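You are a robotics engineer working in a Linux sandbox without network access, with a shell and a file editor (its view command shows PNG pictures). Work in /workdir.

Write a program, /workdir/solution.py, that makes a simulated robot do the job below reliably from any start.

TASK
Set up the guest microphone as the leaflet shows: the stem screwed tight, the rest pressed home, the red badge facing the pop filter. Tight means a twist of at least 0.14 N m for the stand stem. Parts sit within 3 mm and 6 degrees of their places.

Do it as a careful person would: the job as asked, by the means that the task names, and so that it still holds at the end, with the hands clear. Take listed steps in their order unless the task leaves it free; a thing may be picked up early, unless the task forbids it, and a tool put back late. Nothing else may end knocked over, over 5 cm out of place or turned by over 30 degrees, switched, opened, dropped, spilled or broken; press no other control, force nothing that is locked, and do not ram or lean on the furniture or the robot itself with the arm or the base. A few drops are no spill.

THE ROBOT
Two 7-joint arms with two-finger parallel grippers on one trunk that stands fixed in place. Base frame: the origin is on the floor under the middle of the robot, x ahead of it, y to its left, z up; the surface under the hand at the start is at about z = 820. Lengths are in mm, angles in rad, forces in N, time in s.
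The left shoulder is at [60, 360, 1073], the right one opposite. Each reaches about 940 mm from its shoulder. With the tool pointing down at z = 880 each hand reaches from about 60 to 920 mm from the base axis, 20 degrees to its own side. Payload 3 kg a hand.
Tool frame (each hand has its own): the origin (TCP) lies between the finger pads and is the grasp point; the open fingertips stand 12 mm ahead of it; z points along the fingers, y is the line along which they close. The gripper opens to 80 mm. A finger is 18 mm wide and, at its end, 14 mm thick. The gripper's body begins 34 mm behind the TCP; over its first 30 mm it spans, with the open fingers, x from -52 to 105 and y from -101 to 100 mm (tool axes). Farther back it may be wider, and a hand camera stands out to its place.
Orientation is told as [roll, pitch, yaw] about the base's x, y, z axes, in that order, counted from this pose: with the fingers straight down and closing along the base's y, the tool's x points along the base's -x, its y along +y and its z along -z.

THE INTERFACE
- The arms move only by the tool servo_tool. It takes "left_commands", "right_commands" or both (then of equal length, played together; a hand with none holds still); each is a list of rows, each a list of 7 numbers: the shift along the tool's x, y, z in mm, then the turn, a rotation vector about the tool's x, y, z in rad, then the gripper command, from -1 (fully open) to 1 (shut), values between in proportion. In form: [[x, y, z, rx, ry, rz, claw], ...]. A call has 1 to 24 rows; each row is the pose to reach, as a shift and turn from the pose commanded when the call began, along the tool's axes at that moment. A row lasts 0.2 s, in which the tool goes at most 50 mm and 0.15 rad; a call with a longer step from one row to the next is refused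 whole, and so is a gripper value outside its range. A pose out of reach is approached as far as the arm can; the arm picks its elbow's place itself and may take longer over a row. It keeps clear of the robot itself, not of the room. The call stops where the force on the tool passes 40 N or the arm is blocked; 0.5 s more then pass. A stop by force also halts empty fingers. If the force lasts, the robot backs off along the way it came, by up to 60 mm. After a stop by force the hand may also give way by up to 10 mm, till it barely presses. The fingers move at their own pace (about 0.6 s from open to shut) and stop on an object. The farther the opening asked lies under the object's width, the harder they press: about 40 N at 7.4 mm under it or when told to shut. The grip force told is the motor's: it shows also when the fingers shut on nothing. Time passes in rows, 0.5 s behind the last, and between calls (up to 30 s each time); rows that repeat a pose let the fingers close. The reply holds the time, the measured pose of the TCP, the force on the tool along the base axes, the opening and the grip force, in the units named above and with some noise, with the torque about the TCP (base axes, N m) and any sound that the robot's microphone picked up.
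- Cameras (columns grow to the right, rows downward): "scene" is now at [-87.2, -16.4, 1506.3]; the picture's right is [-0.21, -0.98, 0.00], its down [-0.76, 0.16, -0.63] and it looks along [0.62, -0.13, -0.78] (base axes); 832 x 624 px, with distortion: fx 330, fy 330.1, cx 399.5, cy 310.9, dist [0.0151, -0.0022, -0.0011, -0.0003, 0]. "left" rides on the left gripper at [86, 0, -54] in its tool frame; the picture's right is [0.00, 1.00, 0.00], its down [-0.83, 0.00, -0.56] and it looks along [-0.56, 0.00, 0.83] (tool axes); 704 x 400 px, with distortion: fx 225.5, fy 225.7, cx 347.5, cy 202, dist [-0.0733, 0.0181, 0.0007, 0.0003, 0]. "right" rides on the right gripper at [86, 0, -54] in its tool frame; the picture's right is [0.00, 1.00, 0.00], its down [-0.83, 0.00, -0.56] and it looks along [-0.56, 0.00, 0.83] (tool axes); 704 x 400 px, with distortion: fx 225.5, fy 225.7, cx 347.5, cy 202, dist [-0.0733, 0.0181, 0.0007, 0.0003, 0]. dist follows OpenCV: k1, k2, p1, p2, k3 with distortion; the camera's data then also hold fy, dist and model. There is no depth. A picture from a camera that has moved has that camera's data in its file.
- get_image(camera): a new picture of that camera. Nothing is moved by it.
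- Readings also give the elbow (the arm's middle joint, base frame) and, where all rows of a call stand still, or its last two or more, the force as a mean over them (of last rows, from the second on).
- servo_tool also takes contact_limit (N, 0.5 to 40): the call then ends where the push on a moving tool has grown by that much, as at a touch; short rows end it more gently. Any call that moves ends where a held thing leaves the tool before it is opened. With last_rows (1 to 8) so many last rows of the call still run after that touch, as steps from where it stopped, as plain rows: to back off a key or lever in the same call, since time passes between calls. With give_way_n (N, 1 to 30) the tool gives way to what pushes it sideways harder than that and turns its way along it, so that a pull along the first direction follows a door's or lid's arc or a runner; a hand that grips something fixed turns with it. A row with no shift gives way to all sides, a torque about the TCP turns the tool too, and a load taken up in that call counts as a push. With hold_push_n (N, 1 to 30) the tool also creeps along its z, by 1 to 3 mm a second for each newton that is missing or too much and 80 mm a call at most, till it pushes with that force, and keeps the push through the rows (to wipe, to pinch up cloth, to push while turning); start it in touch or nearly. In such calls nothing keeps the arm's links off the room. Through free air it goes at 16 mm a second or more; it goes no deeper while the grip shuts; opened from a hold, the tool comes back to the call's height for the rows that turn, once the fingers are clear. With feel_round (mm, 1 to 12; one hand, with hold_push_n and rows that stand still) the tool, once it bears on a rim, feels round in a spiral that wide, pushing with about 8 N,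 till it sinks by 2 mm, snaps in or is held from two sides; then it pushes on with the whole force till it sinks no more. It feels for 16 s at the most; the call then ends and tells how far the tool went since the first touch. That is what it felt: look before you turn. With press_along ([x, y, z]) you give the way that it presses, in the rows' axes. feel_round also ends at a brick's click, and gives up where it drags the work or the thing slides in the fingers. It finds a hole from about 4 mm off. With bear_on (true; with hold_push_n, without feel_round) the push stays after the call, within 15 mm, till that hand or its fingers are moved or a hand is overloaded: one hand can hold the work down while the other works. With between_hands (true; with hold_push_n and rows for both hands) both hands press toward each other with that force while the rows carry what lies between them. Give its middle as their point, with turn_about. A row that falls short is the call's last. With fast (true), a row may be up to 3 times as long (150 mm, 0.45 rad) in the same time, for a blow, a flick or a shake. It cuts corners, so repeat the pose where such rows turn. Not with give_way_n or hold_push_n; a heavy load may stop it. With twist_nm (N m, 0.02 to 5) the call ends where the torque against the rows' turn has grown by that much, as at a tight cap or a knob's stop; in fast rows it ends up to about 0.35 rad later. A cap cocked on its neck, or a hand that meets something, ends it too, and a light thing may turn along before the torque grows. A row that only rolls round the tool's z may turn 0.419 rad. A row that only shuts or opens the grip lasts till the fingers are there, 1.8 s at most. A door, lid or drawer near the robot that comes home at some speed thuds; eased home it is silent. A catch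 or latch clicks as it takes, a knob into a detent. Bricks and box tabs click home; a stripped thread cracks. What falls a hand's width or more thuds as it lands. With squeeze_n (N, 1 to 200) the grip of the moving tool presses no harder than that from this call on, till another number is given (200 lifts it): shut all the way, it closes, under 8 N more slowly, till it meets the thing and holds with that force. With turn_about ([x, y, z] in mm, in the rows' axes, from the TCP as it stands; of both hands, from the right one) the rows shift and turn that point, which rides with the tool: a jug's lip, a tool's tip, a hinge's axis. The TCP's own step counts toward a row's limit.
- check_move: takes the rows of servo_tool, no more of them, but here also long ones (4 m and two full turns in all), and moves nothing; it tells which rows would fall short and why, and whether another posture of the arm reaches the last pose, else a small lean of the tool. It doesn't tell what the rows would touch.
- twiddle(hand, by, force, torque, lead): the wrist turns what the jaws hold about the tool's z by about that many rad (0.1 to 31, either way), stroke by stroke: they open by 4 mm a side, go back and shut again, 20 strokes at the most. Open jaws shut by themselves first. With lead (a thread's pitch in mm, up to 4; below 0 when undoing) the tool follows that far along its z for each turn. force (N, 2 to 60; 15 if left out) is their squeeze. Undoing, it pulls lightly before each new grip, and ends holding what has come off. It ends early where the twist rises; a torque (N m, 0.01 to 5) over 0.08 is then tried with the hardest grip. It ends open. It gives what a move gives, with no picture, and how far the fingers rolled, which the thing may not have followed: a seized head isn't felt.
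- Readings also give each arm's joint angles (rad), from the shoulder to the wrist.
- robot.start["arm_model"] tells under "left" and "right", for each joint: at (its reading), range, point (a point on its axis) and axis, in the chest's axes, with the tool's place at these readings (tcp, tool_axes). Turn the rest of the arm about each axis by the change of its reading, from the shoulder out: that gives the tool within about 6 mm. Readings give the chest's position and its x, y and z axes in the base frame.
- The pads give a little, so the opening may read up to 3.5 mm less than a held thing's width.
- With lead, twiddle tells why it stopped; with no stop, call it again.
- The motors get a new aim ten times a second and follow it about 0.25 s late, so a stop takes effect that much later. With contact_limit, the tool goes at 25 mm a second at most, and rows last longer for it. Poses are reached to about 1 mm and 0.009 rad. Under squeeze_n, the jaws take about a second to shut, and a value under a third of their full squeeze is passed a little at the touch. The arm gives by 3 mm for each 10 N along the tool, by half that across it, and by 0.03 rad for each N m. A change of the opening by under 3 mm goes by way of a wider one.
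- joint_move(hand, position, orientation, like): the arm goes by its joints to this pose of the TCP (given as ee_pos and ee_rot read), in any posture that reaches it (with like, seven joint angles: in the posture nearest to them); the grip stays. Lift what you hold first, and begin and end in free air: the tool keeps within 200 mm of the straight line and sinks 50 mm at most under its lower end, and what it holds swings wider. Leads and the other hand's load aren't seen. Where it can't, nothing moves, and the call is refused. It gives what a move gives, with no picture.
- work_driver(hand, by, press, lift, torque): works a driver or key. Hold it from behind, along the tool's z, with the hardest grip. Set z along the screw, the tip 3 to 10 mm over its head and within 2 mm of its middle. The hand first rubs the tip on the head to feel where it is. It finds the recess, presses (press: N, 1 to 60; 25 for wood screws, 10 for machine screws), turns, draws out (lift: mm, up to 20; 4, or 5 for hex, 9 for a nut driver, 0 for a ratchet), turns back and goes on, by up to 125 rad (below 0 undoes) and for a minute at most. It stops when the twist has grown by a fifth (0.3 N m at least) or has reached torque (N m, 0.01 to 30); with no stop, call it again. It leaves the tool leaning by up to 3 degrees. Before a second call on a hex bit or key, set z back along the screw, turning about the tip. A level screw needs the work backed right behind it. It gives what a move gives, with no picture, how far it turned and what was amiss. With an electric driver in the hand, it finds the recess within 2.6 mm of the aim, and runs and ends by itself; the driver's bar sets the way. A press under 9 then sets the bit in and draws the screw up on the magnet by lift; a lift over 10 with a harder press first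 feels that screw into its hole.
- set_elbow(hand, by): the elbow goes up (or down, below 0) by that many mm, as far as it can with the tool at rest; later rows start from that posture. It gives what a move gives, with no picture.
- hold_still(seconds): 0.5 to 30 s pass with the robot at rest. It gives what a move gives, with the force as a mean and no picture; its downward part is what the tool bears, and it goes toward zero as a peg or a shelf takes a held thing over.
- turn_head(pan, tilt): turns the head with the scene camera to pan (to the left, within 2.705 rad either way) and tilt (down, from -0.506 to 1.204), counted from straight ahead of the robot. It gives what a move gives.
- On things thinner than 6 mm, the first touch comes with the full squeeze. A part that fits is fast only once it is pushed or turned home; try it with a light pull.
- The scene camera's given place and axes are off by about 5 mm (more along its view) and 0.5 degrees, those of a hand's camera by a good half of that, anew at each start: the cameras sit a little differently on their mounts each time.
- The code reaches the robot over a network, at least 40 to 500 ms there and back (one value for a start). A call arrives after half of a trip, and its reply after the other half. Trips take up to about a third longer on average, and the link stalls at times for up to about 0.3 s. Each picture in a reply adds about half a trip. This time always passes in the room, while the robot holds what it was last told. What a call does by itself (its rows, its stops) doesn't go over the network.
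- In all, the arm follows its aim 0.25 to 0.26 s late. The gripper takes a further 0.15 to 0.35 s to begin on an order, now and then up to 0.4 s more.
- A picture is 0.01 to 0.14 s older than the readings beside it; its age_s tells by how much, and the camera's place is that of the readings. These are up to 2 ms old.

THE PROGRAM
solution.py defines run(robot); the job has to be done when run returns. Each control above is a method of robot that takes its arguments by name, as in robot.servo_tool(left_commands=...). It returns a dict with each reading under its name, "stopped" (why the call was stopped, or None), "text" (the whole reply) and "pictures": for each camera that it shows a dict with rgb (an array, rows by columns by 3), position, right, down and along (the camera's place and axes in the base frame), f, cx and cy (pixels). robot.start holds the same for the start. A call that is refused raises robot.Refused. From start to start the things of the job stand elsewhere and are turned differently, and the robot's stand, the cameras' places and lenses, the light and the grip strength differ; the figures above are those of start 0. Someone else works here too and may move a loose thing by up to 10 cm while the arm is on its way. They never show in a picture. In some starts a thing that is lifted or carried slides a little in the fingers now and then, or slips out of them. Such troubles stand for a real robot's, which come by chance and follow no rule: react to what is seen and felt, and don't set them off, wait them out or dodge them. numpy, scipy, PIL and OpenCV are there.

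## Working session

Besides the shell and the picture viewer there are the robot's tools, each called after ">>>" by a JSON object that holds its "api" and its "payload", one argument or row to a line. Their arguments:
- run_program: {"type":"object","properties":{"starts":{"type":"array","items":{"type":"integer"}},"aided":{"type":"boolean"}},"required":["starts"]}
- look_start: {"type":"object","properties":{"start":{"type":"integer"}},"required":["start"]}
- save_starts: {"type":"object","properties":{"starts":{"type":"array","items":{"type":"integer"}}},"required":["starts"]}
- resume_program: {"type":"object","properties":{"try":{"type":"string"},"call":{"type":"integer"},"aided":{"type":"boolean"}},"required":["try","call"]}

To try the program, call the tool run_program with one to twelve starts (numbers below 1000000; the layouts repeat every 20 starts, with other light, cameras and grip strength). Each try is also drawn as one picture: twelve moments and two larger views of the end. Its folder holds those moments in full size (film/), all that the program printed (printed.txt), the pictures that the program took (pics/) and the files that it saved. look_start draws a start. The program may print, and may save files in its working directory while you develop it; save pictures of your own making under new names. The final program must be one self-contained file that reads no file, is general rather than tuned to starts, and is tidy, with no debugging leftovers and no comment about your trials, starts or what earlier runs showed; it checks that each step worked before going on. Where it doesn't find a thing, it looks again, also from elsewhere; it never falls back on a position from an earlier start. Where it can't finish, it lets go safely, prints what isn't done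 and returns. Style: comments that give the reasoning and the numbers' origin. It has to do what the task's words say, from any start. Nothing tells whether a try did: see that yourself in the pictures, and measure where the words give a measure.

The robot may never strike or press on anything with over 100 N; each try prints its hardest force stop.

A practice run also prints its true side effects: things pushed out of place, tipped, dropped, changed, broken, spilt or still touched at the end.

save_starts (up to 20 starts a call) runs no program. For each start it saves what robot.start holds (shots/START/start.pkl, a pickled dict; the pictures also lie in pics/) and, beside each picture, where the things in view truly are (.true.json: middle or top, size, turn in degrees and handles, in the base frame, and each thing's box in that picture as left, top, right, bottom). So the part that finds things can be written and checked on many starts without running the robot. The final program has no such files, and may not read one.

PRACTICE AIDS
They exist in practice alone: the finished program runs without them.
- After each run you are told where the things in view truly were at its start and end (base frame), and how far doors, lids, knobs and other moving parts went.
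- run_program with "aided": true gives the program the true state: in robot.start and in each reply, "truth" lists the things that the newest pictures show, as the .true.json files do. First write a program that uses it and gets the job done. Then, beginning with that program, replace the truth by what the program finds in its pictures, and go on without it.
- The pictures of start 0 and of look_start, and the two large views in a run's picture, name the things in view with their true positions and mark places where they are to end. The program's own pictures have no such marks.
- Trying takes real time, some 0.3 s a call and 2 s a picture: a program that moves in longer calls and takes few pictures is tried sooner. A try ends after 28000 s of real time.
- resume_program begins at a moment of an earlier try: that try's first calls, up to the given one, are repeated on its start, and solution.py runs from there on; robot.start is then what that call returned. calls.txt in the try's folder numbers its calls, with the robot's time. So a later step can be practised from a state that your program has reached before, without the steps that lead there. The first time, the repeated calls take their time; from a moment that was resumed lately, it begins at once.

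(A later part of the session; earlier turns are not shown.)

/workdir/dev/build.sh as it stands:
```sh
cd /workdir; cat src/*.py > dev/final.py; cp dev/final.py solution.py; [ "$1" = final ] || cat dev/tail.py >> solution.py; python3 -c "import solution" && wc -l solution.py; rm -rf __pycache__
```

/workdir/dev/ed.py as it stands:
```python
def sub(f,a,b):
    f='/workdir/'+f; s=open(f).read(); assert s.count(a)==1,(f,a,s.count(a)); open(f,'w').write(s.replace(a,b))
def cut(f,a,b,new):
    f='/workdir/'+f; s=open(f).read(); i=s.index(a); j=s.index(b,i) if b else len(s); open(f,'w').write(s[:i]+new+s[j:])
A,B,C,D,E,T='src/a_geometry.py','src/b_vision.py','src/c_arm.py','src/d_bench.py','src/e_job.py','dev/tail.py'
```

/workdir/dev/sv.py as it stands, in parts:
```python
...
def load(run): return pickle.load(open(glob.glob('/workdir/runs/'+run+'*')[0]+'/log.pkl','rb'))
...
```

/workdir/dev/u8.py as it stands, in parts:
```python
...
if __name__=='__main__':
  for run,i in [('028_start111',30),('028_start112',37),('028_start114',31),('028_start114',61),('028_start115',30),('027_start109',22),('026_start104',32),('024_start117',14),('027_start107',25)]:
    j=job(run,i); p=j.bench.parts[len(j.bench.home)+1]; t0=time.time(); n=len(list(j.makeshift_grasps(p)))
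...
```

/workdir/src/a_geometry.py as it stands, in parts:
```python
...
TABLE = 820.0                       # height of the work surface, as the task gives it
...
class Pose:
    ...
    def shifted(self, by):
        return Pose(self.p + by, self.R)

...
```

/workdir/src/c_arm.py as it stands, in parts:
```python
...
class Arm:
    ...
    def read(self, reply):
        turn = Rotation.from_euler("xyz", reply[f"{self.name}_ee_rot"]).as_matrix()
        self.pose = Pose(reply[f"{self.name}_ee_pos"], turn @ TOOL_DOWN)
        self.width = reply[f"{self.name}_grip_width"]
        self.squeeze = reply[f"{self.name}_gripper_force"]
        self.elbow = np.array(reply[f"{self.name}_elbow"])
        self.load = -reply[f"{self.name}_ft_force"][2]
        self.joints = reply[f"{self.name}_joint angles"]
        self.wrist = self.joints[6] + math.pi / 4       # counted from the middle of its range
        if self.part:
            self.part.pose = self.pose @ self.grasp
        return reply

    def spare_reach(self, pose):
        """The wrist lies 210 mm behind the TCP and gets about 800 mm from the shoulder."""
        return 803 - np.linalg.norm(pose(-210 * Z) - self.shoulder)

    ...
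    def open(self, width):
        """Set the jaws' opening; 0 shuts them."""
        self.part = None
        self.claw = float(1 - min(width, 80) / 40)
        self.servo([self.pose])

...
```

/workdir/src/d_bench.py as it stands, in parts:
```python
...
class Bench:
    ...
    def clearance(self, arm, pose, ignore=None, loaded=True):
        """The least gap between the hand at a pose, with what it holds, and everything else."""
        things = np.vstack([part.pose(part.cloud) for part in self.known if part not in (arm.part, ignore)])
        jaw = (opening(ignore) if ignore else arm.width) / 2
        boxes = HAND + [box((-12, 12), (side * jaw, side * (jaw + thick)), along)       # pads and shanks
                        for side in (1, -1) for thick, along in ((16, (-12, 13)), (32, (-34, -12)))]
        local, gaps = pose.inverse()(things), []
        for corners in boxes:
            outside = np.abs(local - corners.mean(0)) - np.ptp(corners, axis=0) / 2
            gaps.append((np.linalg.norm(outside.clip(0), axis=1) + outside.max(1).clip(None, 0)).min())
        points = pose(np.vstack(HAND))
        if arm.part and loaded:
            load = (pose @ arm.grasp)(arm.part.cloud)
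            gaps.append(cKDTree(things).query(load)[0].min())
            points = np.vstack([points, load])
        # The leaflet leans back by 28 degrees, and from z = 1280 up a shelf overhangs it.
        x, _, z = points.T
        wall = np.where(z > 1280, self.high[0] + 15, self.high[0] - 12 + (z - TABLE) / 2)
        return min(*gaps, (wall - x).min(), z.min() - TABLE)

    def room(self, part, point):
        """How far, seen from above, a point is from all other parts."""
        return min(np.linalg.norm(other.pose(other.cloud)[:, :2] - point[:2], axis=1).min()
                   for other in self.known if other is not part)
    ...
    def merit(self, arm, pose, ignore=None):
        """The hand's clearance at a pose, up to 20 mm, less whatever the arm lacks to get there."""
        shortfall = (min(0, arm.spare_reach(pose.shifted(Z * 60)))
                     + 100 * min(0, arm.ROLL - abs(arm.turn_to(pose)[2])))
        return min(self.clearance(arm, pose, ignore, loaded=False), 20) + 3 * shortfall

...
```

View /workdir/view/a.png

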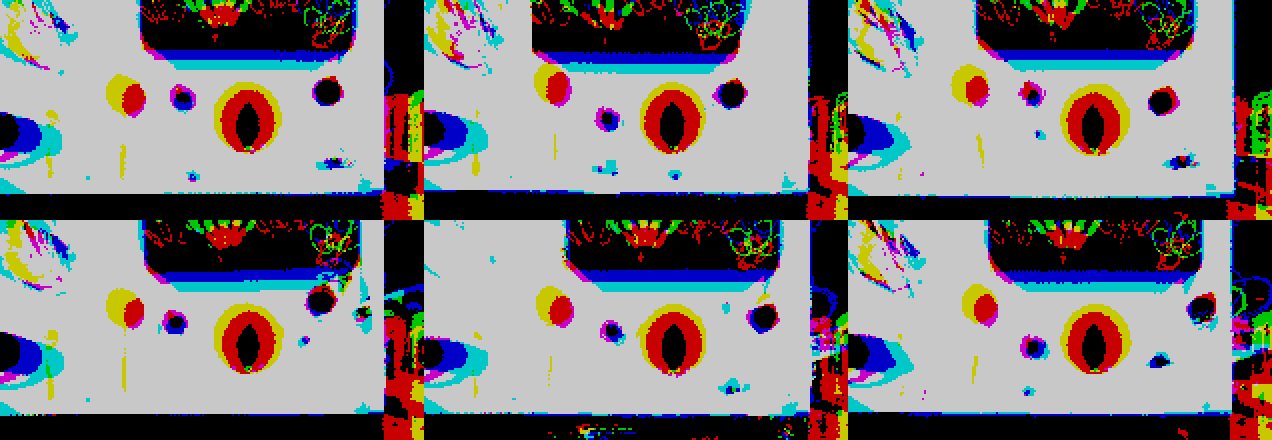

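```bash
cd /workdir; grep -n "pick\|TROUBLE" runs/028_start114/trace.txt | cut -c1-200 | head; tail -25 runs/028_start115/all.txt | cut -c1-260; python3 - <<'E'
import json,glob
d=json.load(open(glob.glob('shots/3/pics/*scene*.true.json')[0]))
for t in (d if isinstance(d,list) else d['things']):
    if t['name'][:3] in('wat','mug','tea'): print(t)
E
```

```text
10:  52.0  pick stem #30 L7 right yaw -0 w 24.2 g 23 clear 47
38: 301.9  pick shock mount #122 L24 right yaw -24 w 56.5 g 24 clear 27
41: 308.6   TROUBLE the shock mount is not firmly in the fingers | shock mount T[555 26 843] y170 t64
52: 365.8   pick shock mount #159 L32 left yaw -82 w 57.0 g 23 clear 27
56: 383.2  TROUBLE the shock mount had fallen over | shock mount T[479 54 845] y72 t0
66: 432.8  pick shock mount #199 L40 right yaw 1 w 56.2 g 23 clear 24
83: 500.6  pick microphone #246 L53 right yaw 8 w 35.9 g 24 clear 27
88: 511.7  TROUBLE the right hand was stopped on its way | 
98: 564.8    TROUBLE the left hand was stopped on its way | 
106: 606.0    TROUBLE the left hand was stopped on its way | 
 347.6 #175 set_elbow left by=300 [306.1, -32.4, 1068.6] [-0.  0. 15.] [ 0.5 -0.3  0.4  2.4  0.1  1.   1.2] [28.9, 336.3, 1400.2] 79.8 0.0 [-0.3, 0.0, -0.4] left hand out of reach, approached as far as the arm can: row 1
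 350.8 #177 servo_tool left  [411.2, 53.0, 1002.2] [ -0.  -0. -81.] [ 0.6 -0.2  0.1  2.4  0.   0.9 -0.7] [81.8, 330.0, 1399.9] 79.8 0.1 [0.6, 0.4, 0.6] 
 354.0 #179 servo_tool left  [377.7, 381.4, 1144.3] [0. 0. 0.] [ 0.  -0.8 -0.1  2.6 -0.1  1.4 -0. ] [-99.5, 373.5, 1359.2] 79.8 0.1 [-0.3, 0.2, 0.3] 
 356.1 #180 servo_tool right  [375.3, -262.2, 1088.1] [ 0. -0. 57.] [-0.1 -0.8  0.4  2.7  0.3  1.2 -0.9] [-100.7, -310.4, 1354.5] 80.3 0.0 [-0.3, 0.4, 0.6] 
 358.6 #182 servo_tool right  [302.0, -94.3, 1069.1] [  0.  -0. -14.] [-0.2 -1.   0.9  2.6  0.7  1.4  0.5] [-152.4, -247.1, 1292.4] 80.3 0.1 [0.1, -0.2, 0.5] 
 360.6 #183 set_elbow right by=300 [302.7, -94.7, 1068.6] [  0.  -0. -14.] [ 0.7 -0.6  0.2  2.6  0.1  1.1  1. ] [-35.9, -417.5, 1379.2] 80.3 0.1 [-0.2, 0.3, -0.8] right hand out of reach, approached as far as the arm can: row 1
 363.7 #185 servo_tool right  [410.1, -186.5, 1003.4] [ 1.  0. 80.] [ 0.8 -0.4 -0.4  2.7 -0.2  0.9 -0.8] [47.0, -423.2, 1394.0] 80.3 0.1 [0.1, 0.1, 0.8] 
 367.7 #187 servo_tool right  [410.0, -186.5, 1003.1] [ 0.  0. 80.] [ 0.8 -0.4 -0.4  2.7 -0.2  0.9 -0.8] [44.3, -420.4, 1394.7] 80.3 0.1 [0.5, 0.4, -0.1] 
 372.6 #188 servo_tool right  [496.0, 302.8, 930.7] [ -1.  10. 143.] [ 0.8  1.1  0.4  0.8 -0.6  1.4 -1.3] [243.9, -105.6, 1154.0] 80.3 0.2 [-2.8, -2.1, 0.8] right hand out of reach, approached as far as the arm can: row 13 (row 13: the arm would meet the other
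 373.4 #189 servo_tool right  [496.5, 304.0, 931.0] [ -1.  10. 144.] [ 0.8  1.1  0.4  0.8 -0.6  1.4 -1.3] [242.4, -100.9, 1152.4] 80.3 0.1 [-3.3, -1.0, 1.2] right hand out of reach, approached as far as the arm can: row 1 (row 1: the arm would meet the other a
 375.7 #191 servo_tool right  [497.3, 307.9, 916.8] [  0.  10. 142.] [ 0.7  1.4  1.2  0.6 -1.3  1.6 -1.2] [244.6, -90.8, 1103.7] 80.3 0.0 [-1.1, 1.8, -0.3] right hand out of reach, approached as far as the arm can: row 3 (row 3: the arm would meet the other ar
 376.5 #192 servo_tool right  [497.0, 308.1, 917.2] [  0.  10. 142.] [ 0.7  1.4  1.2  0.5 -1.3  1.6 -1.2] [244.6, -90.8, 1103.7] 80.3 0.0 [-0.6, 0.2, 0.5] right hand out of reach, approached as far as the arm can: row 1 (row 1: the arm would meet the other arm
 377.2 #193 servo_tool right  [497.0, 308.1, 917.3] [  0.  10. 142.] [ 0.7  1.4  1.2  0.5 -1.3  1.6 -1.2] [244.6, -90.8, 1103.7] 80.3 0.1 [0.0, 0.5, 0.1] right hand out of reach, approached as far as the arm can: row 1 (row 1: the arm would meet the other arm;
 378.0 #194 servo_tool right  [497.0, 308.1, 917.3] [  0.  10. 142.] [ 0.7  1.4  1.2  0.5 -1.3  1.6 -1.2] [244.6, -90.8, 1103.7] 80.3 0.1 [0.3, -0.4, -0.3] 
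 378.8 #195 servo_tool right  [497.0, 308.1, 917.3] [  0.  10. 142.] [ 0.7  1.4  1.2  0.5 -1.3  1.6 -1.2] [244.6, -90.8, 1103.7] 80.3 0.0 [-0.7, 0.7, 0.5] right hand out of reach, approached as far as the arm can: row 1 (row 1: the arm would meet the other arm
 379.6 #196 servo_tool left  [377.8, 381.5, 1144.2] [0. 0. 0.] [ 0.  -0.8 -0.1  2.6 -0.1  1.4 -0. ] [-99.8, 372.7, 1354.5] 79.8 0.0 [-0.7, 0.8, 0.2] 
 384.6 #197 servo_tool right  [378.5, -378.2, 1139.4] [0. 0. 0.] [-1.9  1.3  2.4  2.5 -0.8  1.8  0.8] [14.0, -652.7, 1212.9] 80.3 0.1 [-0.4, -0.4, -0.3] 
 386.5 #198 set_elbow right by=300 [378.2, -377.8, 1139.8] [-0.  0.  0.] [-2.8  0.8  2.9  2.6 -0.2  1.4  0.2] [-98.9, -435.5, 1347.7] 80.3 0.0 [0.7, -0.1, -0.5] right hand out of reach, approached as far as the arm can: row 1
 391.0 #199 joint_move right positio=[380.0, -380.0, 1140.0] orienta=[0, 0, 0] like=[0, -0.8, 0, 2.6, 0, 1.3, 0] [346.5, -324.1, 1119.0] [21. 53. 43.] [-0.8 -0.3  0.9  2.2 -0.   2.1 -0.6] [74.5, -285.5, 1389.6] 80.3 0.1 [0.3, 0.4, -0.1] the right wrist leant o
 391.7 #200 servo_tool right  [346.6, -324.1, 1118.9] [21. 53. 43.] [-0.8 -0.3  0.9  2.2 -0.   2.1 -0.6] [74.5, -285.5, 1389.6] 80.3 0.1 [0.5, 0.3, 0.2] the right wrist leant on something, up to 6 N
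 392.9 #201 servo_tool right  [346.6, -324.1, 1118.9] [21. 53. 43.] [-0.8 -0.3  0.9  2.2 -0.   2.1 -0.6] [74.5, -285.5, 1389.6] 80.3 0.1 [0.6, 0.8, 0.8] the right wrist leant on something, up to 6 N
 393.7 #202 servo_tool right  [346.4, -324.0, 1119.4] [21. 53. 43.] [-0.8 -0.3  0.9  2.2 -0.   2.1 -0.6] [76.7, -285.9, 1389.9] 80.3 0.1 [0.8, -0.4, -0.1] the right wrist leant on something, up to 23 N stopped in row 2 (right hand): the arm was blocked (hand o
 394.5 #203 servo_tool left  [377.6, 381.3, 1144.3] [ 0.  0. -0.] [ 0.  -0.8 -0.1  2.6 -0.1  1.4 -0. ] [-99.8, 372.7, 1354.5] 79.8 0.0 [-1.1, -0.1, -0.2] the right wrist leant on something, up to 9 N
 395.6 #204 servo_tool right  [346.4, -324.0, 1119.5] [21. 53. 43.] [-0.8 -0.3  0.9  2.2 -0.   2.1 -0.6] [76.7, -285.9, 1389.9] 80.3 0.0 [-0.7, -0.8, 0.2] the right wrist leant on something, up to 9 N
 396.4 #205 servo_tool right  [346.4, -324.2, 1119.6] [21. 53. 43.] [-0.8 -0.3  0.9  2.2 -0.   2.1 -0.6] [76.7, -285.9, 1389.9] 80.3 0.0 [0.7, 0.2, 0.0] the right wrist leant on something, up to 26 N stopped in row 2 (right hand): the arm was blocked (hand on 
{'name': 'water jug', 'centre': [630.0, 330.0, 925.0], 'size': [175.0, 119.0, 210.0], 'yaw': -90.0, 'tilt': 0, 'foot_top_z': [820.0, 1030.0], 'handles': [[630.0, 249.0, 954.0]], 'box': [176, 175, 275, 284]}
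{'name': 'teaspoon', 'centre': [420.0, 320.0, 827.0], 'size': [140.0, 29.0, 14.0], 'yaw': -5.0, 'tilt': 0, 'foot_top_z': [820.0, 834.0], 'handles': [[401.0, 321.0, 827.0]], 'box': [221, 310, 247, 368]}
{'name': 'mug', 'centre': [430.0, 420.0, 867.0], 'size': [116.0, 78.0, 95.0], 'yaw': 180.0, 'tilt': 0, 'foot_top_z': [820.0, 915.0], 'handles': [[376.0, 420.0, 875.0]], 'box': [146, 283, 207, 346]}
```

```bash
cd /workdir; python3 - <<'E'
exec(open('dev/ed.py').read())
sub(D,'''        x, _, z = points.T
        wall = np.where(z > 1280, self.high[0] + 15, self.high[0] - 12 + (z - TABLE) / 2)
        return min(*gaps, (wall - x).min(), z.min() - TABLE)
''','''        x, _, z = points.T
        wall = np.where(z > 1280, self.high[0] + 15, self.high[0] - 12 + (z - TABLE) / 2)
        # The crockery at the table's left end is up to 210 mm tall; being partly glass, it is not
        # mapped but fenced off.
        fence = np.maximum(325 - (points - self.foot.pose.p) @ (0.6, 0.8, 0), z - TABLE - 210)
        return min(*gaps, (wall - x).min(), fence.min(), z.min() - TABLE)
''')
sub(D,'''        shortfall = (min(0, arm.spare_reach(pose.shifted(Z * 60)))
''','''        shortfall = (min(0, arm.spare_reach(pose.shifted(Z * 60)))
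                     + min(0, 270 + pose.p[1] * arm.side)       # farther over, it meets the parked arm
''')
sub(C,'''        self.load = -reply[f"{self.name}_ft_force"][2]
''','')
E
sed -i "s/('024_start117',14),//" dev/u8.py; python3 dev/u8.py; sh dev/build.sh
```

```text
028_start111 shock mount [22.4 37.  39.9] 68 192 the hands have no room at the shock mount best 0 0.9s
028_start112 shock mount [-45.4 180.9  22.5] 65 88 left proper False yaw -85 tilt 25 roll -0 pitch 50 clear 1 0.4s
028_start114 shock mount [-14.8  91.4  23.6] 65 94 left proper False yaw -86 tilt 7 roll 5 pitch 30 clear 25 0.4s
028_start114 microphone [ -81.2 -179.    20.1] 87 85 left proper False yaw -115 tilt 16 roll 15 pitch 10 clear 20 0.4s
028_start115 shock mount [ 78.9 378.4  21. ] 64 80 the hands have no room at the shock mount best -111 0.4s
027_start109 stem [98.9  1.7 12.6] 90 18 the hands have no room at the stem best -56 0.2s
026_start104 shock mount [ 42.3 197.4  27.7] 87 88 right proper False yaw 72 tilt 17 roll 1 pitch 20 clear 15 0.3s
027_start107 shock mount [ 97.3 200.9  22.3] 65 86 left proper False yaw -5 tilt 21 roll 16 pitch 40 clear 15 0.3s
1398 solution.py
```

>>> {"api": "run_program", "payload": {
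  "starts": [20,21,22,28,34,35,38,39],
  "aided": true
}}

```text
start 20: the program ran to its end; ended at 563 s after 287 calls; force stops 0; side effects: none; picture: runs/029_start20/film.png
truly, at the start (base frame, mm): guest microphone middle [403.0, -289.0, 884.0], turned -73.0 degrees; stand stem middle [358.0, -223.0, 855.0], turned -69.0 degrees; shock mount middle [526.0, -36.0, 845.0], turned -77.0 degrees; foam hood middle [414.0, -388.0, 851.0], turned 108.0 degrees; pop filter middle [462.0, 80.0, 827.0], turned -90.0 degrees; tumbler middle [700.0, 100.0, 1368.0], turned -90.0 degrees; microphone foot middle [470.0, -165.0, 845.0], turned -90.0 degrees; leaflet middle [698.0, -130.0, 953.0], turned -91.0 degrees; water jug middle [630.0, 230.0, 925.0], turned -90.0 degrees; spray bottle trigger middle [222.0, -645.0, 1045.0], turned to -0.0 degrees (shut 0.0, open 20.0); succulent middle [710.0, -230.0, 1374.0], turned -90.0 degrees; teaspoon middle [420.0, 220.0, 827.0], turned -5.0 degrees; mug middle [730.0, 270.0, 1369.0], turned 140.0 degrees; mug middle [315.0, -660.0, 867.0], turned 110.0 degrees; mug middle [430.0, 320.0, 867.0], turned 180.0 degrees; spray bottle middle [185.0, -645.0, 955.0], turned -180.0 degrees
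truly, at the end (base frame, mm): guest microphone middle [470.0, -166.0, 988.0], turned -90.0 degrees; stand stem middle [470.0, -165.0, 882.0], turned 19.0 degrees; shock mount middle [470.0, -165.0, 929.0], turned -75.0 degrees; foam hood middle [470.0, -166.0, 1034.0], turned 97.0 degrees; pop filter middle [414.0, -165.0, 954.0], turned -90.0 degrees; mug middle [430.0, 320.0, 867.0], turned 180.0 degrees; spray bottle trigger middle [222.0, -645.0, 1045.0], turned to -0.0 degrees (shut 0.0, open 20.0); teaspoon middle [420.0, 220.0, 827.0], turned -5.0 degrees; kettle switch middle [563.0, 513.0, 858.0], turned to 0.0 degrees (shut 0.0, open 14.0); water jug middle [630.0, 230.0, 925.0], turned -90.0 degrees; microphone foot middle [470.0, -165.0, 845.0], turned -90.0 degrees; mug middle [685.0, 455.0, 1369.0], turned -110.0 degrees; spray bottle middle [185.0, -645.0, 955.0], turned -180.0 degrees; kettle middle [660.0, 537.0, 934.0], turned -90.0 degrees; mug middle [315.0, -660.0, 867.0], turned 110.0 degrees; succulent middle [710.0, -230.0, 1374.0], turned -90.0 degrees
truly, parts that move: spray bottle trigger turns from 0 (shut) to 20 (open) degrees: -0 at the start, -0 to -0 on the way, -0 at the end; kettle lid turns from 0 (shut) to 82 (open) degrees: -0 at the start, -0 to -0 on the way, -0 at the end; kettle switch turns from 0 (shut) to 14 (open) degrees: 0 at the start, 0 to 0 on the way, 0 at the end; cards drawer slides from 0 (shut) to 300 (open) mm: 0 at the start, 0 to 0 on the way, 0 at the end; on air switch turns from 0 (shut) to 24 (open) degrees: -0 at the start, -0 to -0 on the way, -0 at the end; cleaning drawer slides from 0 (shut) to 300 (open) mm: 0 at the start, 0 to 0 on the way, 0 at the end; stationery drawer slides from 0 (shut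) to 300 (open) mm: 0 at the start, 0 to 0 on the way, 0 at the end
The microphone is set up.

start 21: the program ran to its end; ended at 613 s after 292 calls; force stops 0; side effects: none; picture: runs/029_start21/film.png
truly, at the start (base frame, mm): guest microphone middle [392.0, -263.0, 884.0], turned -100.0 degrees; stand stem middle [359.0, 56.0, 855.0], turned 56.0 degrees; shock mount middle [535.0, -218.0, 845.0], turned -82.0 degrees; foam hood middle [497.0, -305.0, 851.0], turned -86.0 degrees; pop filter middle [476.0, 184.0, 827.0], turned -89.0 degrees; spray bottle trigger middle [222.0, -545.0, 1045.0], turned to -0.0 degrees (shut 0.0, open 20.0); microphone foot middle [470.0, -65.0, 845.0], turned -90.0 degrees; succulent middle [710.0, -130.0, 1374.0], turned -90.0 degrees; mug middle [315.0, -560.0, 867.0], turned 110.0 degrees; spray bottle middle [185.0, -545.0, 955.0], turned 180.0 degrees; tumbler middle [700.0, 100.0, 1368.0], turned -90.0 degrees; teaspoon middle [420.0, 320.0, 827.0], turned -5.0 degrees; leaflet middle [699.0, -65.0, 953.0], turned -90.0 degrees; tumbler middle [700.0, 200.0, 1368.0], turned -90.0 degrees; script sheet middle [455.0, -620.0, 820.0], its own corners [[369.0, -715.0, 820.0], [515.0, -733.0, 821.0], [541.0, -525.0, 820.0], [394.0, -507.0, 820.0]], 100% lying open
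truly, at the end (base frame, mm): guest microphone middle [469.0, -65.0, 988.0], turned -91.0 degrees; stand stem middle [469.0, -65.0, 882.0], turned 54.0 degrees; shock mount middle [469.0, -65.0, 929.0], turned -99.0 degrees; foam hood middle [469.0, -65.0, 1034.0], turned -98.0 degrees; pop filter middle [413.0, -64.0, 954.0], turned -92.0 degrees; spray bottle trigger middle [222.0, -545.0, 1045.0], turned to -0.0 degrees (shut 0.0, open 20.0); mug middle [430.0, 420.0, 867.0], turned 180.0 degrees; teaspoon middle [420.0, 320.0, 827.0], turned -5.0 degrees; spray bottle middle [185.0, -545.0, 955.0], turned 180.0 degrees; mug middle [315.0, -560.0, 867.0], turned 110.0 degrees; water jug middle [630.0, 330.0, 925.0], turned -90.0 degrees; script sheet middle [455.0, -620.0, 820.0], its own corners [[369.0, -715.0, 820.0], [515.0, -733.0, 821.0], [541.0, -525.0, 820.0], [394.0, -507.0, 820.0]], 100% lying open; kettle switch middle [564.0, 612.0, 858.0], turned to 0.0 degrees (shut 0.0, open 14.0); mug middle [730.0, 370.0, 1369.0], turned 140.0 degrees; mug middle [685.0, 555.0, 1369.0], turned -110.0 degrees; tumbler middle [700.0, 200.0, 1368.0], turned -90.0 degrees
truly, parts that move: spray bottle trigger turns from 0 (shut) to 20 (open) degrees: -0 at the start, -0 to -0 on the way, -0 at the end; kettle switch turns from 0 (shut) to 14 (open) degrees: 0 at the start, 0 to 0 on the way, 0 at the end; kettle lid turns from 0 (shut) to 82 (open) degrees: -0 at the start, -0 to -0 on the way, -0 at the end; cards drawer slides from 0 (shut) to 300 (open) mm: 0 at the start, 0 to 0 on the way, 0 at the end; on air switch turns from 0 (shut) to 24 (open) degrees: -0 at the start, -0 to -0 on the way, -0 at the end; cleaning drawer slides from 0 (shut) to 300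 (open) mm: 0 at the start, 0 to 0 on the way, 0 at the end; stationery drawer slides from 0 (shut) to 300 (open) mm: 0 at the start, 0 to 0 on the way, 0 at the end
The microphone is set up.

start 22: the program ran to its end; ended at 658 s after 307 calls; force stops 0; side effects: none; picture: runs/029_start22/film.png
truly, at the start (base frame, mm): guest microphone middle [639.0, -248.0, 884.0], turned -27.0 degrees; stand stem middle [606.0, 45.0, 855.0], turned 83.0 degrees; shock mount middle [760.0, 63.0, 845.0], turned 106.0 degrees; foam hood middle [773.0, -227.0, 851.0], turned -142.0 degrees; pop filter middle [700.0, 178.0, 827.0], turned -92.0 degrees; spray bottle trigger middle [472.0, -545.0, 1045.0], turned to -0.0 degrees (shut 0.0, open 20.0); teaspoon middle [670.0, 320.0, 827.0], turned -5.0 degrees; water jug middle [880.0, 330.0, 925.0], turned -90.0 degrees; tumbler middle [950.0, 200.0, 1368.0], turned -90.0 degrees; mug middle [680.0, 420.0, 867.0], turned 180.0 degrees; spray bottle middle [435.0, -545.0, 955.0], turned 180.0 degrees; tumbler middle [950.0, 100.0, 1368.0], turned -90.0 degrees; microphone foot middle [720.0, -65.0, 845.0], turned -90.0 degrees; mug middle [980.0, 370.0, 1369.0], turned 140.0 degrees; mug middle [565.0, -560.0, 867.0], turned 110.0 degrees
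truly, at the end (base frame, mm): guest microphone middle [721.0, -64.0, 988.0], turned -88.0 degrees; stand stem middle [721.0, -65.0, 882.0], turned 107.0 degrees; shock mount middle [721.0, -65.0, 929.0], turned 124.0 degrees; foam hood middle [721.0, -64.0, 1034.0], turned -150.0 degrees; pop filter middle [665.0, -65.0, 954.0], turned -91.0 degrees; spray bottle trigger middle [472.0, -545.0, 1045.0], turned to -0.0 degrees (shut 0.0, open 20.0); spray bottle middle [435.0, -545.0, 955.0], turned 180.0 degrees; mug middle [565.0, -560.0, 867.0], turned 110.0 degrees; tumbler middle [430.0, -635.0, 866.0], turned -90.0 degrees; mug middle [680.0, 420.0, 867.0], turned 180.0 degrees; cleaning cloth middle [252.0, -627.0, 821.0], its own corners [[143.0, -527.0, 821.0], [156.0, -734.0, 821.0], [355.0, -723.0, 821.0], [342.0, -517.0, 822.0]], 100% lying open; teaspoon middle [670.0, 320.0, 827.0], turned -5.0 degrees
truly, parts that move: spray bottle trigger turns from 0 (shut) to 20 (open) degrees: -0 at the start, -0 to -0 on the way, -0 at the end; cards drawer slides from 0 (shut) to 300 (open) mm: 0 at the start, 0 to 0 on the way, 0 at the end; on air switch turns from 0 (shut) to 24 (open) degrees: -0 at the start, -0 to -0 on the way, -0 at the end; cleaning drawer slides from 0 (shut) to 300 (open) mm: 0 at the start, 0 to 0 on the way, 0 at the end; stationery drawer slides from 0 (shut) to 300 (open) mm: 0 at the start, 0 to 0 on the way, 0 at the end
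Trying again: the shock mount is not where it was.
The microphone is set up.

start 28: the program ran to its end; ended at 607 s after 330 calls; force stops 0; side effects: none; picture: runs/029_start28/film.png
truly, at the start (base frame, mm): guest microphone middle [323.0, -276.0, 884.0], turned 1.0 degrees; stand stem middle [346.0, -170.0, 855.0], turned 120.0 degrees; shock mount middle [496.0, 68.0, 845.0], turned -64.0 degrees; foam hood middle [488.0, -203.0, 851.0], turned 97.0 degrees; pop filter middle [397.0, 190.0, 827.0], turned -96.0 degrees; leaflet middle [649.0, -65.0, 953.0], turned -90.0 degrees; water jug middle [580.0, 330.0, 925.0], turned -90.0 degrees; microphone foot middle [420.0, -65.0, 845.0], turned -90.0 degrees; teaspoon middle [370.0, 320.0, 827.0], turned -5.0 degrees; script sheet middle [405.0, -620.0, 820.0], its own corners [[319.0, -715.0, 820.0], [466.0, -733.0, 821.0], [491.0, -525.0, 820.0], [344.0, -507.0, 820.0]], 100% lying open; mug middle [265.0, -560.0, 867.0], turned 110.0 degrees; mug middle [380.0, 420.0, 867.0], turned 180.0 degrees
truly, at the end (base frame, mm): guest microphone middle [420.0, -65.0, 988.0], turned -90.0 degrees; stand stem middle [420.0, -65.0, 882.0], turned 145.0 degrees; shock mount middle [420.0, -65.0, 929.0], turned -65.0 degrees; foam hood middle [420.0, -65.0, 1034.0], turned 108.0 degrees; pop filter middle [364.0, -65.0, 954.0], turned -91.0 degrees; spray bottle trigger middle [172.0, -545.0, 1045.0], turned to -0.0 degrees (shut 0.0, open 20.0); mug middle [380.0, 420.0, 867.0], turned 180.0 degrees; water jug middle [580.0, 330.0, 925.0], turned -90.0 degrees; teaspoon middle [370.0, 320.0, 827.0], turned -5.0 degrees; mug middle [265.0, -560.0, 867.0], turned 110.0 degrees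; on air switch middle [758.0, -415.0, 1120.0], turned to -0.0 degrees (shut 0.0, open 24.0); kettle lid middle [611.0, 665.0, 1035.0], turned to -0.0 degrees (shut 0.0, open 82.0); kettle switch middle [513.0, 613.0, 858.0], turned to 0.0 degrees (shut 0.0, open 14.0); script sheet middle [405.0, -620.0, 820.0], its own corners [[319.0, -715.0, 820.0], [466.0, -733.0, 821.0], [491.0, -525.0, 820.0], [344.0, -507.0, 820.0]], 100% lying open; kettle base plug middle [758.0, 480.0, 980.0], turned -90.0 degrees; kettle middle [610.0, 637.0, 934.0], turned -90.0 degrees
truly, parts that move: kettle lid turns from 0 (shut) to 82 (open) degrees: -0 at the start, -0 to -0 on the way, -0 at the end; kettle switch turns from 0 (shut) to 14 (open) degrees: 0 at the start, 0 to 0 on the way, 0 at the end; spray bottle trigger turns from 0 (shut) to 20 (open) degrees: -0 at the start, -0 to -0 on the way, -0 at the end; on air switch turns from 0 (shut) to 24 (open) degrees: -0 at the start, -0 to -0 on the way, -0 at the end; cards drawer slides from 0 (shut) to 300 (open) mm: 0 at the start, 0 to 0 on the way, 0 at the end; cleaning drawer slides from 0 (shut) to 300 (open) mm: 0 at the start, 0 to 0 on the way, 0 at the end; stationery drawer slides from 0 (shut) to 300 (open) mm: 0 at the start, 0 to 0 on the way, 0 at the end
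Trying again: the pop filter is not firmly in the fingers.
The microphone is set up.

start 34: the program ran to its end; ended at 762 s after 395 calls; force stops 0; side effects: none; picture: runs/029_start34/film.png
truly, at the start (base frame, mm): guest microphone middle [506.0, -198.0, 884.0], turned -76.0 degrees; stand stem middle [517.0, 260.0, 855.0], turned 80.0 degrees; shock mount middle [542.0, 68.0, 845.0], turned 135.0 degrees; foam hood middle [599.0, -265.0, 851.0], turned -115.0 degrees; pop filter middle [544.0, 183.0, 827.0], turned -88.0 degrees; microphone foot middle [570.0, -65.0, 845.0], turned -90.0 degrees; teaspoon middle [520.0, 320.0, 827.0], turned -5.0 degrees; water jug middle [730.0, 330.0, 925.0], turned -90.0 degrees; leaflet middle [799.0, -65.0, 953.0], turned -90.0 degrees; mug middle [530.0, 420.0, 867.0], turned 180.0 degrees; tumbler middle [800.0, 200.0, 1368.0], turned -90.0 degrees; tumbler middle [800.0, 100.0, 1368.0], turned -90.0 degrees; spray bottle trigger middle [322.0, -545.0, 1045.0], turned to -0.0 degrees (shut 0.0, open 20.0); succulent middle [810.0, -130.0, 1374.0], turned -90.0 degrees; cards drawer middle [563.0, -36.0, 691.0], slid to 0.0 (shut 0.0, open 300.0); mug middle [830.0, 370.0, 1369.0], turned 140.0 degrees
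truly, at the end (base frame, mm): guest microphone middle [569.0, -66.0, 988.0], turned -89.0 degrees; stand stem middle [569.0, -66.0, 882.0], turned 100.0 degrees; shock mount middle [569.0, -66.0, 929.0], turned 160.0 degrees; foam hood middle [569.0, -66.0, 1034.0], turned -105.0 degrees; pop filter middle [513.0, -66.0, 954.0], turned -91.0 degrees; spray bottle trigger middle [322.0, -545.0, 1045.0], turned to -0.0 degrees (shut 0.0, open 20.0); spray bottle middle [285.0, -545.0, 955.0], turned 180.0 degrees; mug middle [530.0, 420.0, 867.0], turned 180.0 degrees; mug middle [415.0, -560.0, 867.0], turned 110.0 degrees; teaspoon middle [520.0, 320.0, 827.0], turned -5.0 degrees; tumbler middle [280.0, -635.0, 866.0], turned -90.0 degrees; water jug middle [730.0, 330.0, 925.0], turned -90.0 degrees; coaster middle [405.0, -675.0, 823.0], turned -73.0 degrees; script sheet middle [555.0, -620.0, 820.0], its own corners [[469.0, -715.0, 820.0], [615.0, -733.0, 821.0], [641.0, -525.0, 820.0], [494.0, -507.0, 820.0]], 100% lying open
truly, parts that move: spray bottle trigger turns from 0 (shut) to 20 (open) degrees: -0 at the start, -0 to -0 on the way, -0 at the end; cards drawer slides from 0 (shut) to 300 (open) mm: 0 at the start, 0 to 0 on the way, 0 at the end; on air switch turns from 0 (shut) to 24 (open) degrees: -0 at the start, -0 to -0 on the way, -0 at the end; stationery drawer slides from 0 (shut) to 300 (open) mm: 0 at the start, 0 to 0 on the way, 0 at the end; kettle switch turns from 0 (shut) to 14 (open) degrees: 0 at the start, 0 to 0 on the way, 0 at the end; spares drawer slides from 0 (shut) to 300 (open) mm: 0 at the start, 0 to 0 on the way, 0 at the end; cleaning drawer slides from 0 (shut) to 300 (open) mm: 0 at the start, 0 to 0 on the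 way, 0 at the end
Trying again: the foam hood is not where it was.
Trying again: the foam hood is not where it was.
Trying again: the foam hood is not where it was.
Trying again: the foam hood is not where it was.
Trying again: the foam hood is not where it was.
Trying again: the foam hood is not where it was.
The microphone is set up.

start 35: the program ran to its end; ended at 490 s after 277 calls; force stops 0; side effects: none; picture: runs/029_start35/film.png
truly, at the start (base frame, mm): guest microphone middle [381.0, -197.0, 884.0], turned 99.0 degrees; stand stem middle [316.0, 70.0, 855.0], turned -66.0 degrees; shock mount middle [405.0, 60.0, 845.0], turned -80.0 degrees; foam hood middle [483.0, -279.0, 851.0], turned -123.0 degrees; pop filter middle [426.0, 169.0, 827.0], turned -94.0 degrees; tumbler middle [650.0, 100.0, 1368.0], turned -90.0 degrees; water jug middle [580.0, 330.0, 925.0], turned -90.0 degrees; leaflet middle [649.0, -65.0, 953.0], turned -90.0 degrees; microphone foot middle [420.0, -65.0, 845.0], turned -90.0 degrees; teaspoon middle [370.0, 320.0, 827.0], turned -5.0 degrees; succulent middle [660.0, -130.0, 1374.0], turned -90.0 degrees; mug middle [380.0, 420.0, 867.0], turned 180.0 degrees; mug middle [680.0, 370.0, 1369.0], turned 140.0 degrees; spray bottle trigger middle [172.0, -545.0, 1045.0], turned to -0.0 degrees (shut 0.0, open 20.0); mug middle [265.0, -560.0, 867.0], turned 110.0 degrees; script sheet middle [405.0, -620.0, 820.0], its own corners [[319.0, -715.0, 820.0], [466.0, -733.0, 821.0], [491.0, -525.0, 820.0], [344.0, -507.0, 820.0]], 100% lying open
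truly, at the end (base frame, mm): guest microphone middle [419.0, -64.0, 988.0], turned -90.0 degrees; stand stem middle [420.0, -65.0, 882.0], turned 159.0 degrees; shock mount middle [420.0, -65.0, 929.0], turned -45.0 degrees; foam hood middle [419.0, -64.0, 1034.0], turned -133.0 degrees; pop filter middle [364.0, -65.0, 954.0], turned -91.0 degrees; mug middle [380.0, 420.0, 867.0], turned 180.0 degrees; spray bottle trigger middle [172.0, -545.0, 1045.0], turned to -0.0 degrees (shut 0.0, open 20.0); water jug middle [580.0, 330.0, 925.0], turned -90.0 degrees; teaspoon middle [370.0, 320.0, 827.0], turned -5.0 degrees; mug middle [265.0, -560.0, 867.0], turned 110.0 degrees; spray bottle middle [135.0, -545.0, 955.0], turned -180.0 degrees; on air switch middle [758.0, -415.0, 1120.0], turned to -0.0 degrees (shut 0.0, open 24.0); kettle lid middle [611.0, 665.0, 1035.0], turned to -0.0 degrees (shut 0.0, open 82.0); mug middle [680.0, 370.0, 1369.0], turned 140.0 degrees; tumbler middle [650.0, 200.0, 1368.0], turned -90.0 degrees; kettle switch middle [513.0, 613.0, 858.0], turned to 0.0 degrees (shut 0.0, open 14.0)
truly, parts that move: spray bottle trigger turns from 0 (shut) to 20 (open) degrees: -0 at the start, -0 to -0 on the way, -0 at the end; kettle lid turns from 0 (shut) to 82 (open) degrees: -0 at the start, -0 to -0 on the way, -0 at the end; kettle switch turns from 0 (shut) to 14 (open) degrees: 0 at the start, 0 to 0 on the way, 0 at the end; on air switch turns from 0 (shut) to 24 (open) degrees: -0 at the start, -0 to -0 on the way, -0 at the end; cards drawer slides from 0 (shut) to 300 (open) mm: 0 at the start, 0 to 0 on the way, 0 at the end; cleaning drawer slides from 0 (shut) to 300 (open) mm: 0 at the start, 0 to 0 on the way, 0 at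 the end
The microphone is set up.

start 38: the program ran to its end; ended at 876 s after 424 calls; force stops 0; side effects: none; picture: runs/029_start38/film.png
truly, at the start (base frame, mm): guest microphone middle [624.0, -352.0, 884.0], turned 119.0 degrees; stand stem middle [465.0, 20.0, 855.0], turned -86.0 degrees; shock mount middle [631.0, 9.0, 845.0], turned -180.0 degrees; foam hood middle [532.0, -241.0, 851.0], turned 104.0 degrees; pop filter middle [553.0, 108.0, 827.0], turned -83.0 degrees; teaspoon middle [520.0, 270.0, 827.0], turned -5.0 degrees; water jug middle [730.0, 280.0, 925.0], turned -90.0 degrees; mug middle [530.0, 370.0, 867.0], turned 180.0 degrees; microphone foot middle [570.0, -115.0, 845.0], turned -90.0 degrees; spray bottle trigger middle [322.0, -595.0, 1045.0], turned to -0.0 degrees (shut 0.0, open 20.0); leaflet middle [797.0, -159.0, 953.0], turned -88.0 degrees; tumbler middle [800.0, 150.0, 1368.0], turned -90.0 degrees; succulent middle [810.0, -180.0, 1374.0], turned -90.0 degrees; mug middle [415.0, -610.0, 867.0], turned 110.0 degrees; tumbler middle [800.0, 50.0, 1368.0], turned -90.0 degrees; spray bottle middle [285.0, -595.0, 955.0], turned -180.0 degrees
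truly, at the end (base frame, mm): guest microphone middle [624.0, -352.0, 884.0], turned 119.0 degrees; stand stem middle [570.0, -115.0, 882.0], turned -23.0 degrees; shock mount middle [570.0, -115.0, 929.0], turned -160.0 degrees; foam hood middle [532.0, -241.0, 851.0], turned 104.0 degrees; pop filter middle [553.0, 108.0, 827.0], turned -83.0 degrees; spray bottle trigger middle [322.0, -595.0, 1045.0], turned to -0.0 degrees (shut 0.0, open 20.0); mug middle [530.0, 370.0, 867.0], turned 180.0 degrees; spray bottle middle [285.0, -595.0, 955.0], turned -180.0 degrees; mug middle [415.0, -610.0, 867.0], turned 110.0 degrees; teaspoon middle [520.0, 270.0, 827.0], turned -5.0 degrees; water jug middle [730.0, 280.0, 925.0], turned -90.0 degrees; tumbler middle [280.0, -685.0, 866.0], turned -90.0 degrees; kettle switch middle [663.0, 563.0, 858.0], turned to 0.0 degrees (shut 0.0, open 14.0); microphone foot middle [570.0, -115.0, 845.0], turned -90.0 degrees
truly, parts that move: spray bottle trigger turns from 0 (shut) to 20 (open) degrees: -0 at the start, -0 to -0 on the way, -0 at the end; kettle switch turns from 0 (shut) to 14 (open) degrees: 0 at the start, 0 to 0 on the way, 0 at the end; cards drawer slides from 0 (shut) to 300 (open) mm: 0 at the start, 0 to 0 on the way, 0 at the end; on air switch turns from 0 (shut) to 24 (open) degrees: -0 at the start, -0 to -0 on the way, -0 at the end; cleaning drawer slides from 0 (shut) to 300 (open) mm: 0 at the start, 0 to 0 on the way, 0 at the end
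Trying again: the badge was not seen.
Trying again: the badge was not seen.
Trying again: the badge was not seen.
Trying again: the badge was not seen.
Trying again: the badge was not seen.
Trying again: the badge was not seen.
Trying again: the badge was not seen.
Trying again: the badge was not seen.
Trying again: the badge was not seen.
Trying again: the badge was not seen.
Trying again: the badge was not seen.
Trying again: the badge was not seen.
Not fitted: microphone, foam hood, pop filter.

start 39: the program ran to its end; ended at 576 s after 312 calls; force stops 0; side effects: none; picture: runs/029_start39/film.png
truly, at the start (base frame, mm): guest microphone middle [451.0, -101.0, 884.0], turned 45.0 degrees; stand stem middle [642.0, -267.0, 855.0], turned -116.0 degrees; shock mount middle [502.0, 5.0, 845.0], turned -97.0 degrees; foam hood middle [572.0, -307.0, 851.0], turned -15.0 degrees; pop filter middle [570.0, 124.0, 827.0], turned -95.0 degrees; teaspoon middle [520.0, 270.0, 827.0], turned -5.0 degrees; water jug middle [730.0, 280.0, 925.0], turned -90.0 degrees; microphone foot middle [570.0, -115.0, 845.0], turned -90.0 degrees; mug middle [530.0, 370.0, 867.0], turned 180.0 degrees; succulent middle [810.0, -180.0, 1374.0], turned -90.0 degrees; spray bottle trigger middle [322.0, -595.0, 1045.0], turned to -0.0 degrees (shut 0.0, open 20.0); tumbler middle [800.0, 150.0, 1368.0], turned -90.0 degrees; tumbler middle [800.0, 50.0, 1368.0], turned -90.0 degrees; leaflet middle [802.0, -124.0, 953.0], turned -90.0 degrees; mug middle [415.0, -610.0, 867.0], turned 110.0 degrees; cards drawer middle [563.0, -86.0, 691.0], slid to 0.0 (shut 0.0, open 300.0)
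truly, at the end (base frame, mm): guest microphone middle [570.0, -115.0, 988.0], turned -90.0 degrees; stand stem middle [570.0, -115.0, 882.0], turned 112.0 degrees; shock mount middle [570.0, -115.0, 929.0], turned -122.0 degrees; foam hood middle [570.0, -115.0, 1034.0], turned -5.0 degrees; pop filter middle [514.0, -115.0, 954.0], turned -90.0 degrees; spray bottle trigger middle [322.0, -595.0, 1045.0], turned to -0.0 degrees (shut 0.0, open 20.0); mug middle [530.0, 370.0, 867.0], turned 180.0 degrees; spray bottle middle [285.0, -595.0, 955.0], turned -180.0 degrees; mug middle [415.0, -610.0, 867.0], turned 110.0 degrees; teaspoon middle [520.0, 270.0, 827.0], turned -5.0 degrees; water jug middle [730.0, 280.0, 925.0], turned -90.0 degrees; tumbler middle [280.0, -685.0, 866.0], turned -90.0 degrees; kettle switch middle [663.0, 563.0, 858.0], turned to 0.0 degrees (shut 0.0, open 14.0)
truly, parts that move: spray bottle trigger turns from 0 (shut) to 20 (open) degrees: -0 at the start, -0 to -0 on the way, -0 at the end; cards drawer slides from 0 (shut) to 300 (open) mm: 0 at the start, 0 to 0 on the way, 0 at the end; kettle switch turns from 0 (shut) to 14 (open) degrees: 0 at the start, 0 to 0 on the way, 0 at the end; on air switch turns from 0 (shut) to 24 (open) degrees: -0 at the start, -0 to -0 on the way, -0 at the end; cleaning drawer slides from 0 (shut) to 300 (open) mm: 0 at the start, 0 to 0 on the way, 0 at the end; stationery drawer slides from 0 (shut) to 300 (open) mm: 0 at the start, 0 to 0 on the way, 0 at the end
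Trying again: the foam hood is not where it was.
The microphone is set up.
```

```bash
cd /workdir; grep -n "track\|TROUBLE" runs/029_start38/trace.txt | cut -c1-170 | sed -n 5,14p; echo; grep -n "track\|TROUBLE\|foam hood at" runs/029_start34/trace.txt | cut -c1-170 | sed -n 10,40p; echo; grep -n "track\|TROUBLE" runs/029_start39/trace.txt | cut -c1-170 | tail -8; grep -n "TROUBLE" runs/029_start2[28]/trace.txt | cut -c1-200
```

```text
50: 339.1   track microphone  #143 L34 microphone at [ 624.2 -352.7  883.7] tilt 0.0 spin 0.1 T[624 -352 884] y119 t0 sup 0.83 pres 0.80
51: 342.9   track microphone  #145 L35 microphone at [ 623.7 -352.4  883.7] tilt 0.0 spin 0.1 T[624 -352 884] y119 t0 sup 0.66 pres 0.59
52: 351.6   track microphone  #148 L36 microphone at [ 626.8 -353.7  883.7] tilt 0.0 spin 0.0 T[624 -352 884] y119 t0 sup 0.48 pres 0.74
53: 351.6   TROUBLE the badge was not seen | 
60: 384.3   track microphone  #167 L43 microphone at [ 624.3 -352.4  883.7] tilt 0.0 spin 0.1 T[624 -352 884] y119 t0 sup 0.83 pres 0.80
61: 388.1   track microphone  #169 L44 microphone at [ 623.7 -352.7  883.7] tilt 0.0 spin 0.1 T[624 -352 884] y119 t0 sup 0.69 pres 0.55
62: 396.6   track microphone  #172 L45 microphone at [ 626.7 -353.7  883.7] tilt 0.0 spin 0.1 T[624 -352 884] y119 t0 sup 0.43 pres 0.76
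63: 396.6   TROUBLE the badge was not seen | 
71: 430.5   track microphone  #192 L52 microphone at [ 624.3 -352.7  883.7] tilt 0.0 spin 0.2 T[624 -352 884] y119 t0 sup 0.80 pres 0.75
72: 434.4   track microphone  #194 L53 microphone at [ 623.8 -352.   883.7] tilt 0.0 spin 0.2 T[624 -352 884] y119 t0 sup 0.68 pres 0.59

53: 346.1   track microphone  #150 L36 microphone at [ 505.5 -198.3  883.9] tilt 0.0 spin -164.8 T[506 -198 884] y-76 t0 sup 0.79 pres 0.85
64:          foam hood at [ 599.1 -265.2  851.1] tilt 0.0 spin 0.0 T[599 -265 851] y-115 t0
66: 406.6    TROUBLE the foam hood is not where it was | foam hood T[512 -297 851] y-116 t0
72:          foam hood at [ 572.3  -65.6 1079.7] tilt 6.7 spin 179.8 T[512 -297 851] y-116 t0
74: 444.8    TROUBLE the foam hood is not where it was | foam hood T[512 -297 851] y-116 t0
78:          foam hood at [ 572.8  -65.2 1079.8] tilt 6.9 spin 178.3 T[512 -297 851] y-116 t0
80: 480.0    TROUBLE the foam hood is not where it was | foam hood T[512 -297 851] y-116 t0
85:          foam hood at [ 563.2  -66.  1083.4] tilt 6.9 spin 179.3 T[512 -297 851] y-116 t0
87: 517.1    TROUBLE the foam hood is not where it was | foam hood T[512 -297 851] y-116 t0
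92:          foam hood at [ 563.1  -65.7 1084.3] tilt 5.9 spin 179.2 T[512 -297 851] y-116 t0
94: 560.0    TROUBLE the foam hood is not where it was | foam hood T[512 -297 851] y-116 t0
99:          foam hood at [ 572.8  -64.2 1079.3] tilt 7.4 spin 179.3 T[512 -297 851] y-116 t0
101: 596.4    TROUBLE the foam hood is not where it was | foam hood T[512 -297 851] y-116 t0
105:          foam hood at [ 512.1 -297.2  851.1] tilt 0.0 spin 0.0 T[512 -297 851] y-116 t0
107: 631.2   track foam hood  #319 L89 foam hood at [ 512.4 -296.7  851.1] tilt 0.0 spin 0.0 T[512 -297 851] y-116 t0 sup 0.86 pres 1.00
108: 635.7   track foam hood  #322 L90 foam hood at [ 512.1 -296.7  851.2] tilt 0.0 spin 0.0 T[512 -297 851] y-116 t0 sup 0.70 pres 1.00
111: 645.9  measure_held right #330 L91 off [-1.2 -0.6 68.2] tilt 0.4 spin -169.8 in hand [-1.2  0.1 -0.8] foam hood at [ 570.   -65.4 1101.8] tilt 0.3 spin 10.2 T[569 -6
112: 649.1  measure_held right #334 L92 off [-0.4 -0.1 55.4] tilt 0.4 spin -169.9 in hand [-1.3  0.2 -0.8] foam hood at [ 569.5  -66.3 1089. ] tilt 0.5 spin 10.1 T[569 -6
122: 709.1   track pop filter  #366 L101 pop filter at [544.6 183.  826.6] tilt 90.0 spin -146.4 T[544 183 827] y-88 t90 sup 0.59 pres 0.96
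123: 712.5   track pop filter  #369 L102 pop filter at [544.7 182.6 826.6] tilt 90.0 spin -144.0 T[544 183 827] y-88 t90 sup 0.76 pres 1.00

49: 318.4   track microphone  #152 L34 microphone at [ 451.7 -101.6  884.4] tilt 0.4 spin 1.5 T[452 -101 884] y46 t0 sup 0.76 pres 0.91
50: 322.3   track microphone  #155 L35 microphone at [ 451.5 -101.2  884.4] tilt 0.4 spin -53.2 T[452 -101 884] y46 t0 sup 0.77 pres 0.69
51: 328.0   track microphone  #159 L36 microphone at [ 451.4 -101.   884.4] tilt 0.4 spin -58.7 T[452 -101 884] y46 t0 sup 0.82 pres 0.78
66: 399.4    TROUBLE the foam hood is not where it was | foam hood T[656 -309 851] y-15 t0
72: 434.0   track foam hood  #222 L55 foam hood at [ 657.1 -308.3  851.1] tilt 0.0 spin -0.0 T[656 -309 851] y-15 t0 sup 0.88 pres 1.00
73: 440.4   track foam hood  #227 L56 foam hood at [ 656.9 -308.5  851.2] tilt 0.0 spin -0.0 T[656 -309 851] y-15 t0 sup 0.59 pres 1.00
88: 518.3   track pop filter  #277 L68 pop filter at [570.1 123.3 827.1] tilt 90.0 spin -137.9 T[570 124 827] y-95 t90 sup 0.68 pres 0.98
89: 523.8   track pop filter  #282 L69 pop filter at [570.1 123.2 827. ] tilt 90.0 spin -107.3 T[570 124 827] y-95 t90 sup 0.73 pres 1.00
runs/029_start22/trace.txt:34: 307.2    TROUBLE the shock mount is not where it was | shock mount T[667 58 845] y108 t0
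runs/029_start28/trace.txt:87: 497.2   TROUBLE the pop filter is not firmly in the fingers | pop filter T[394 190 830] y-96 t92
```

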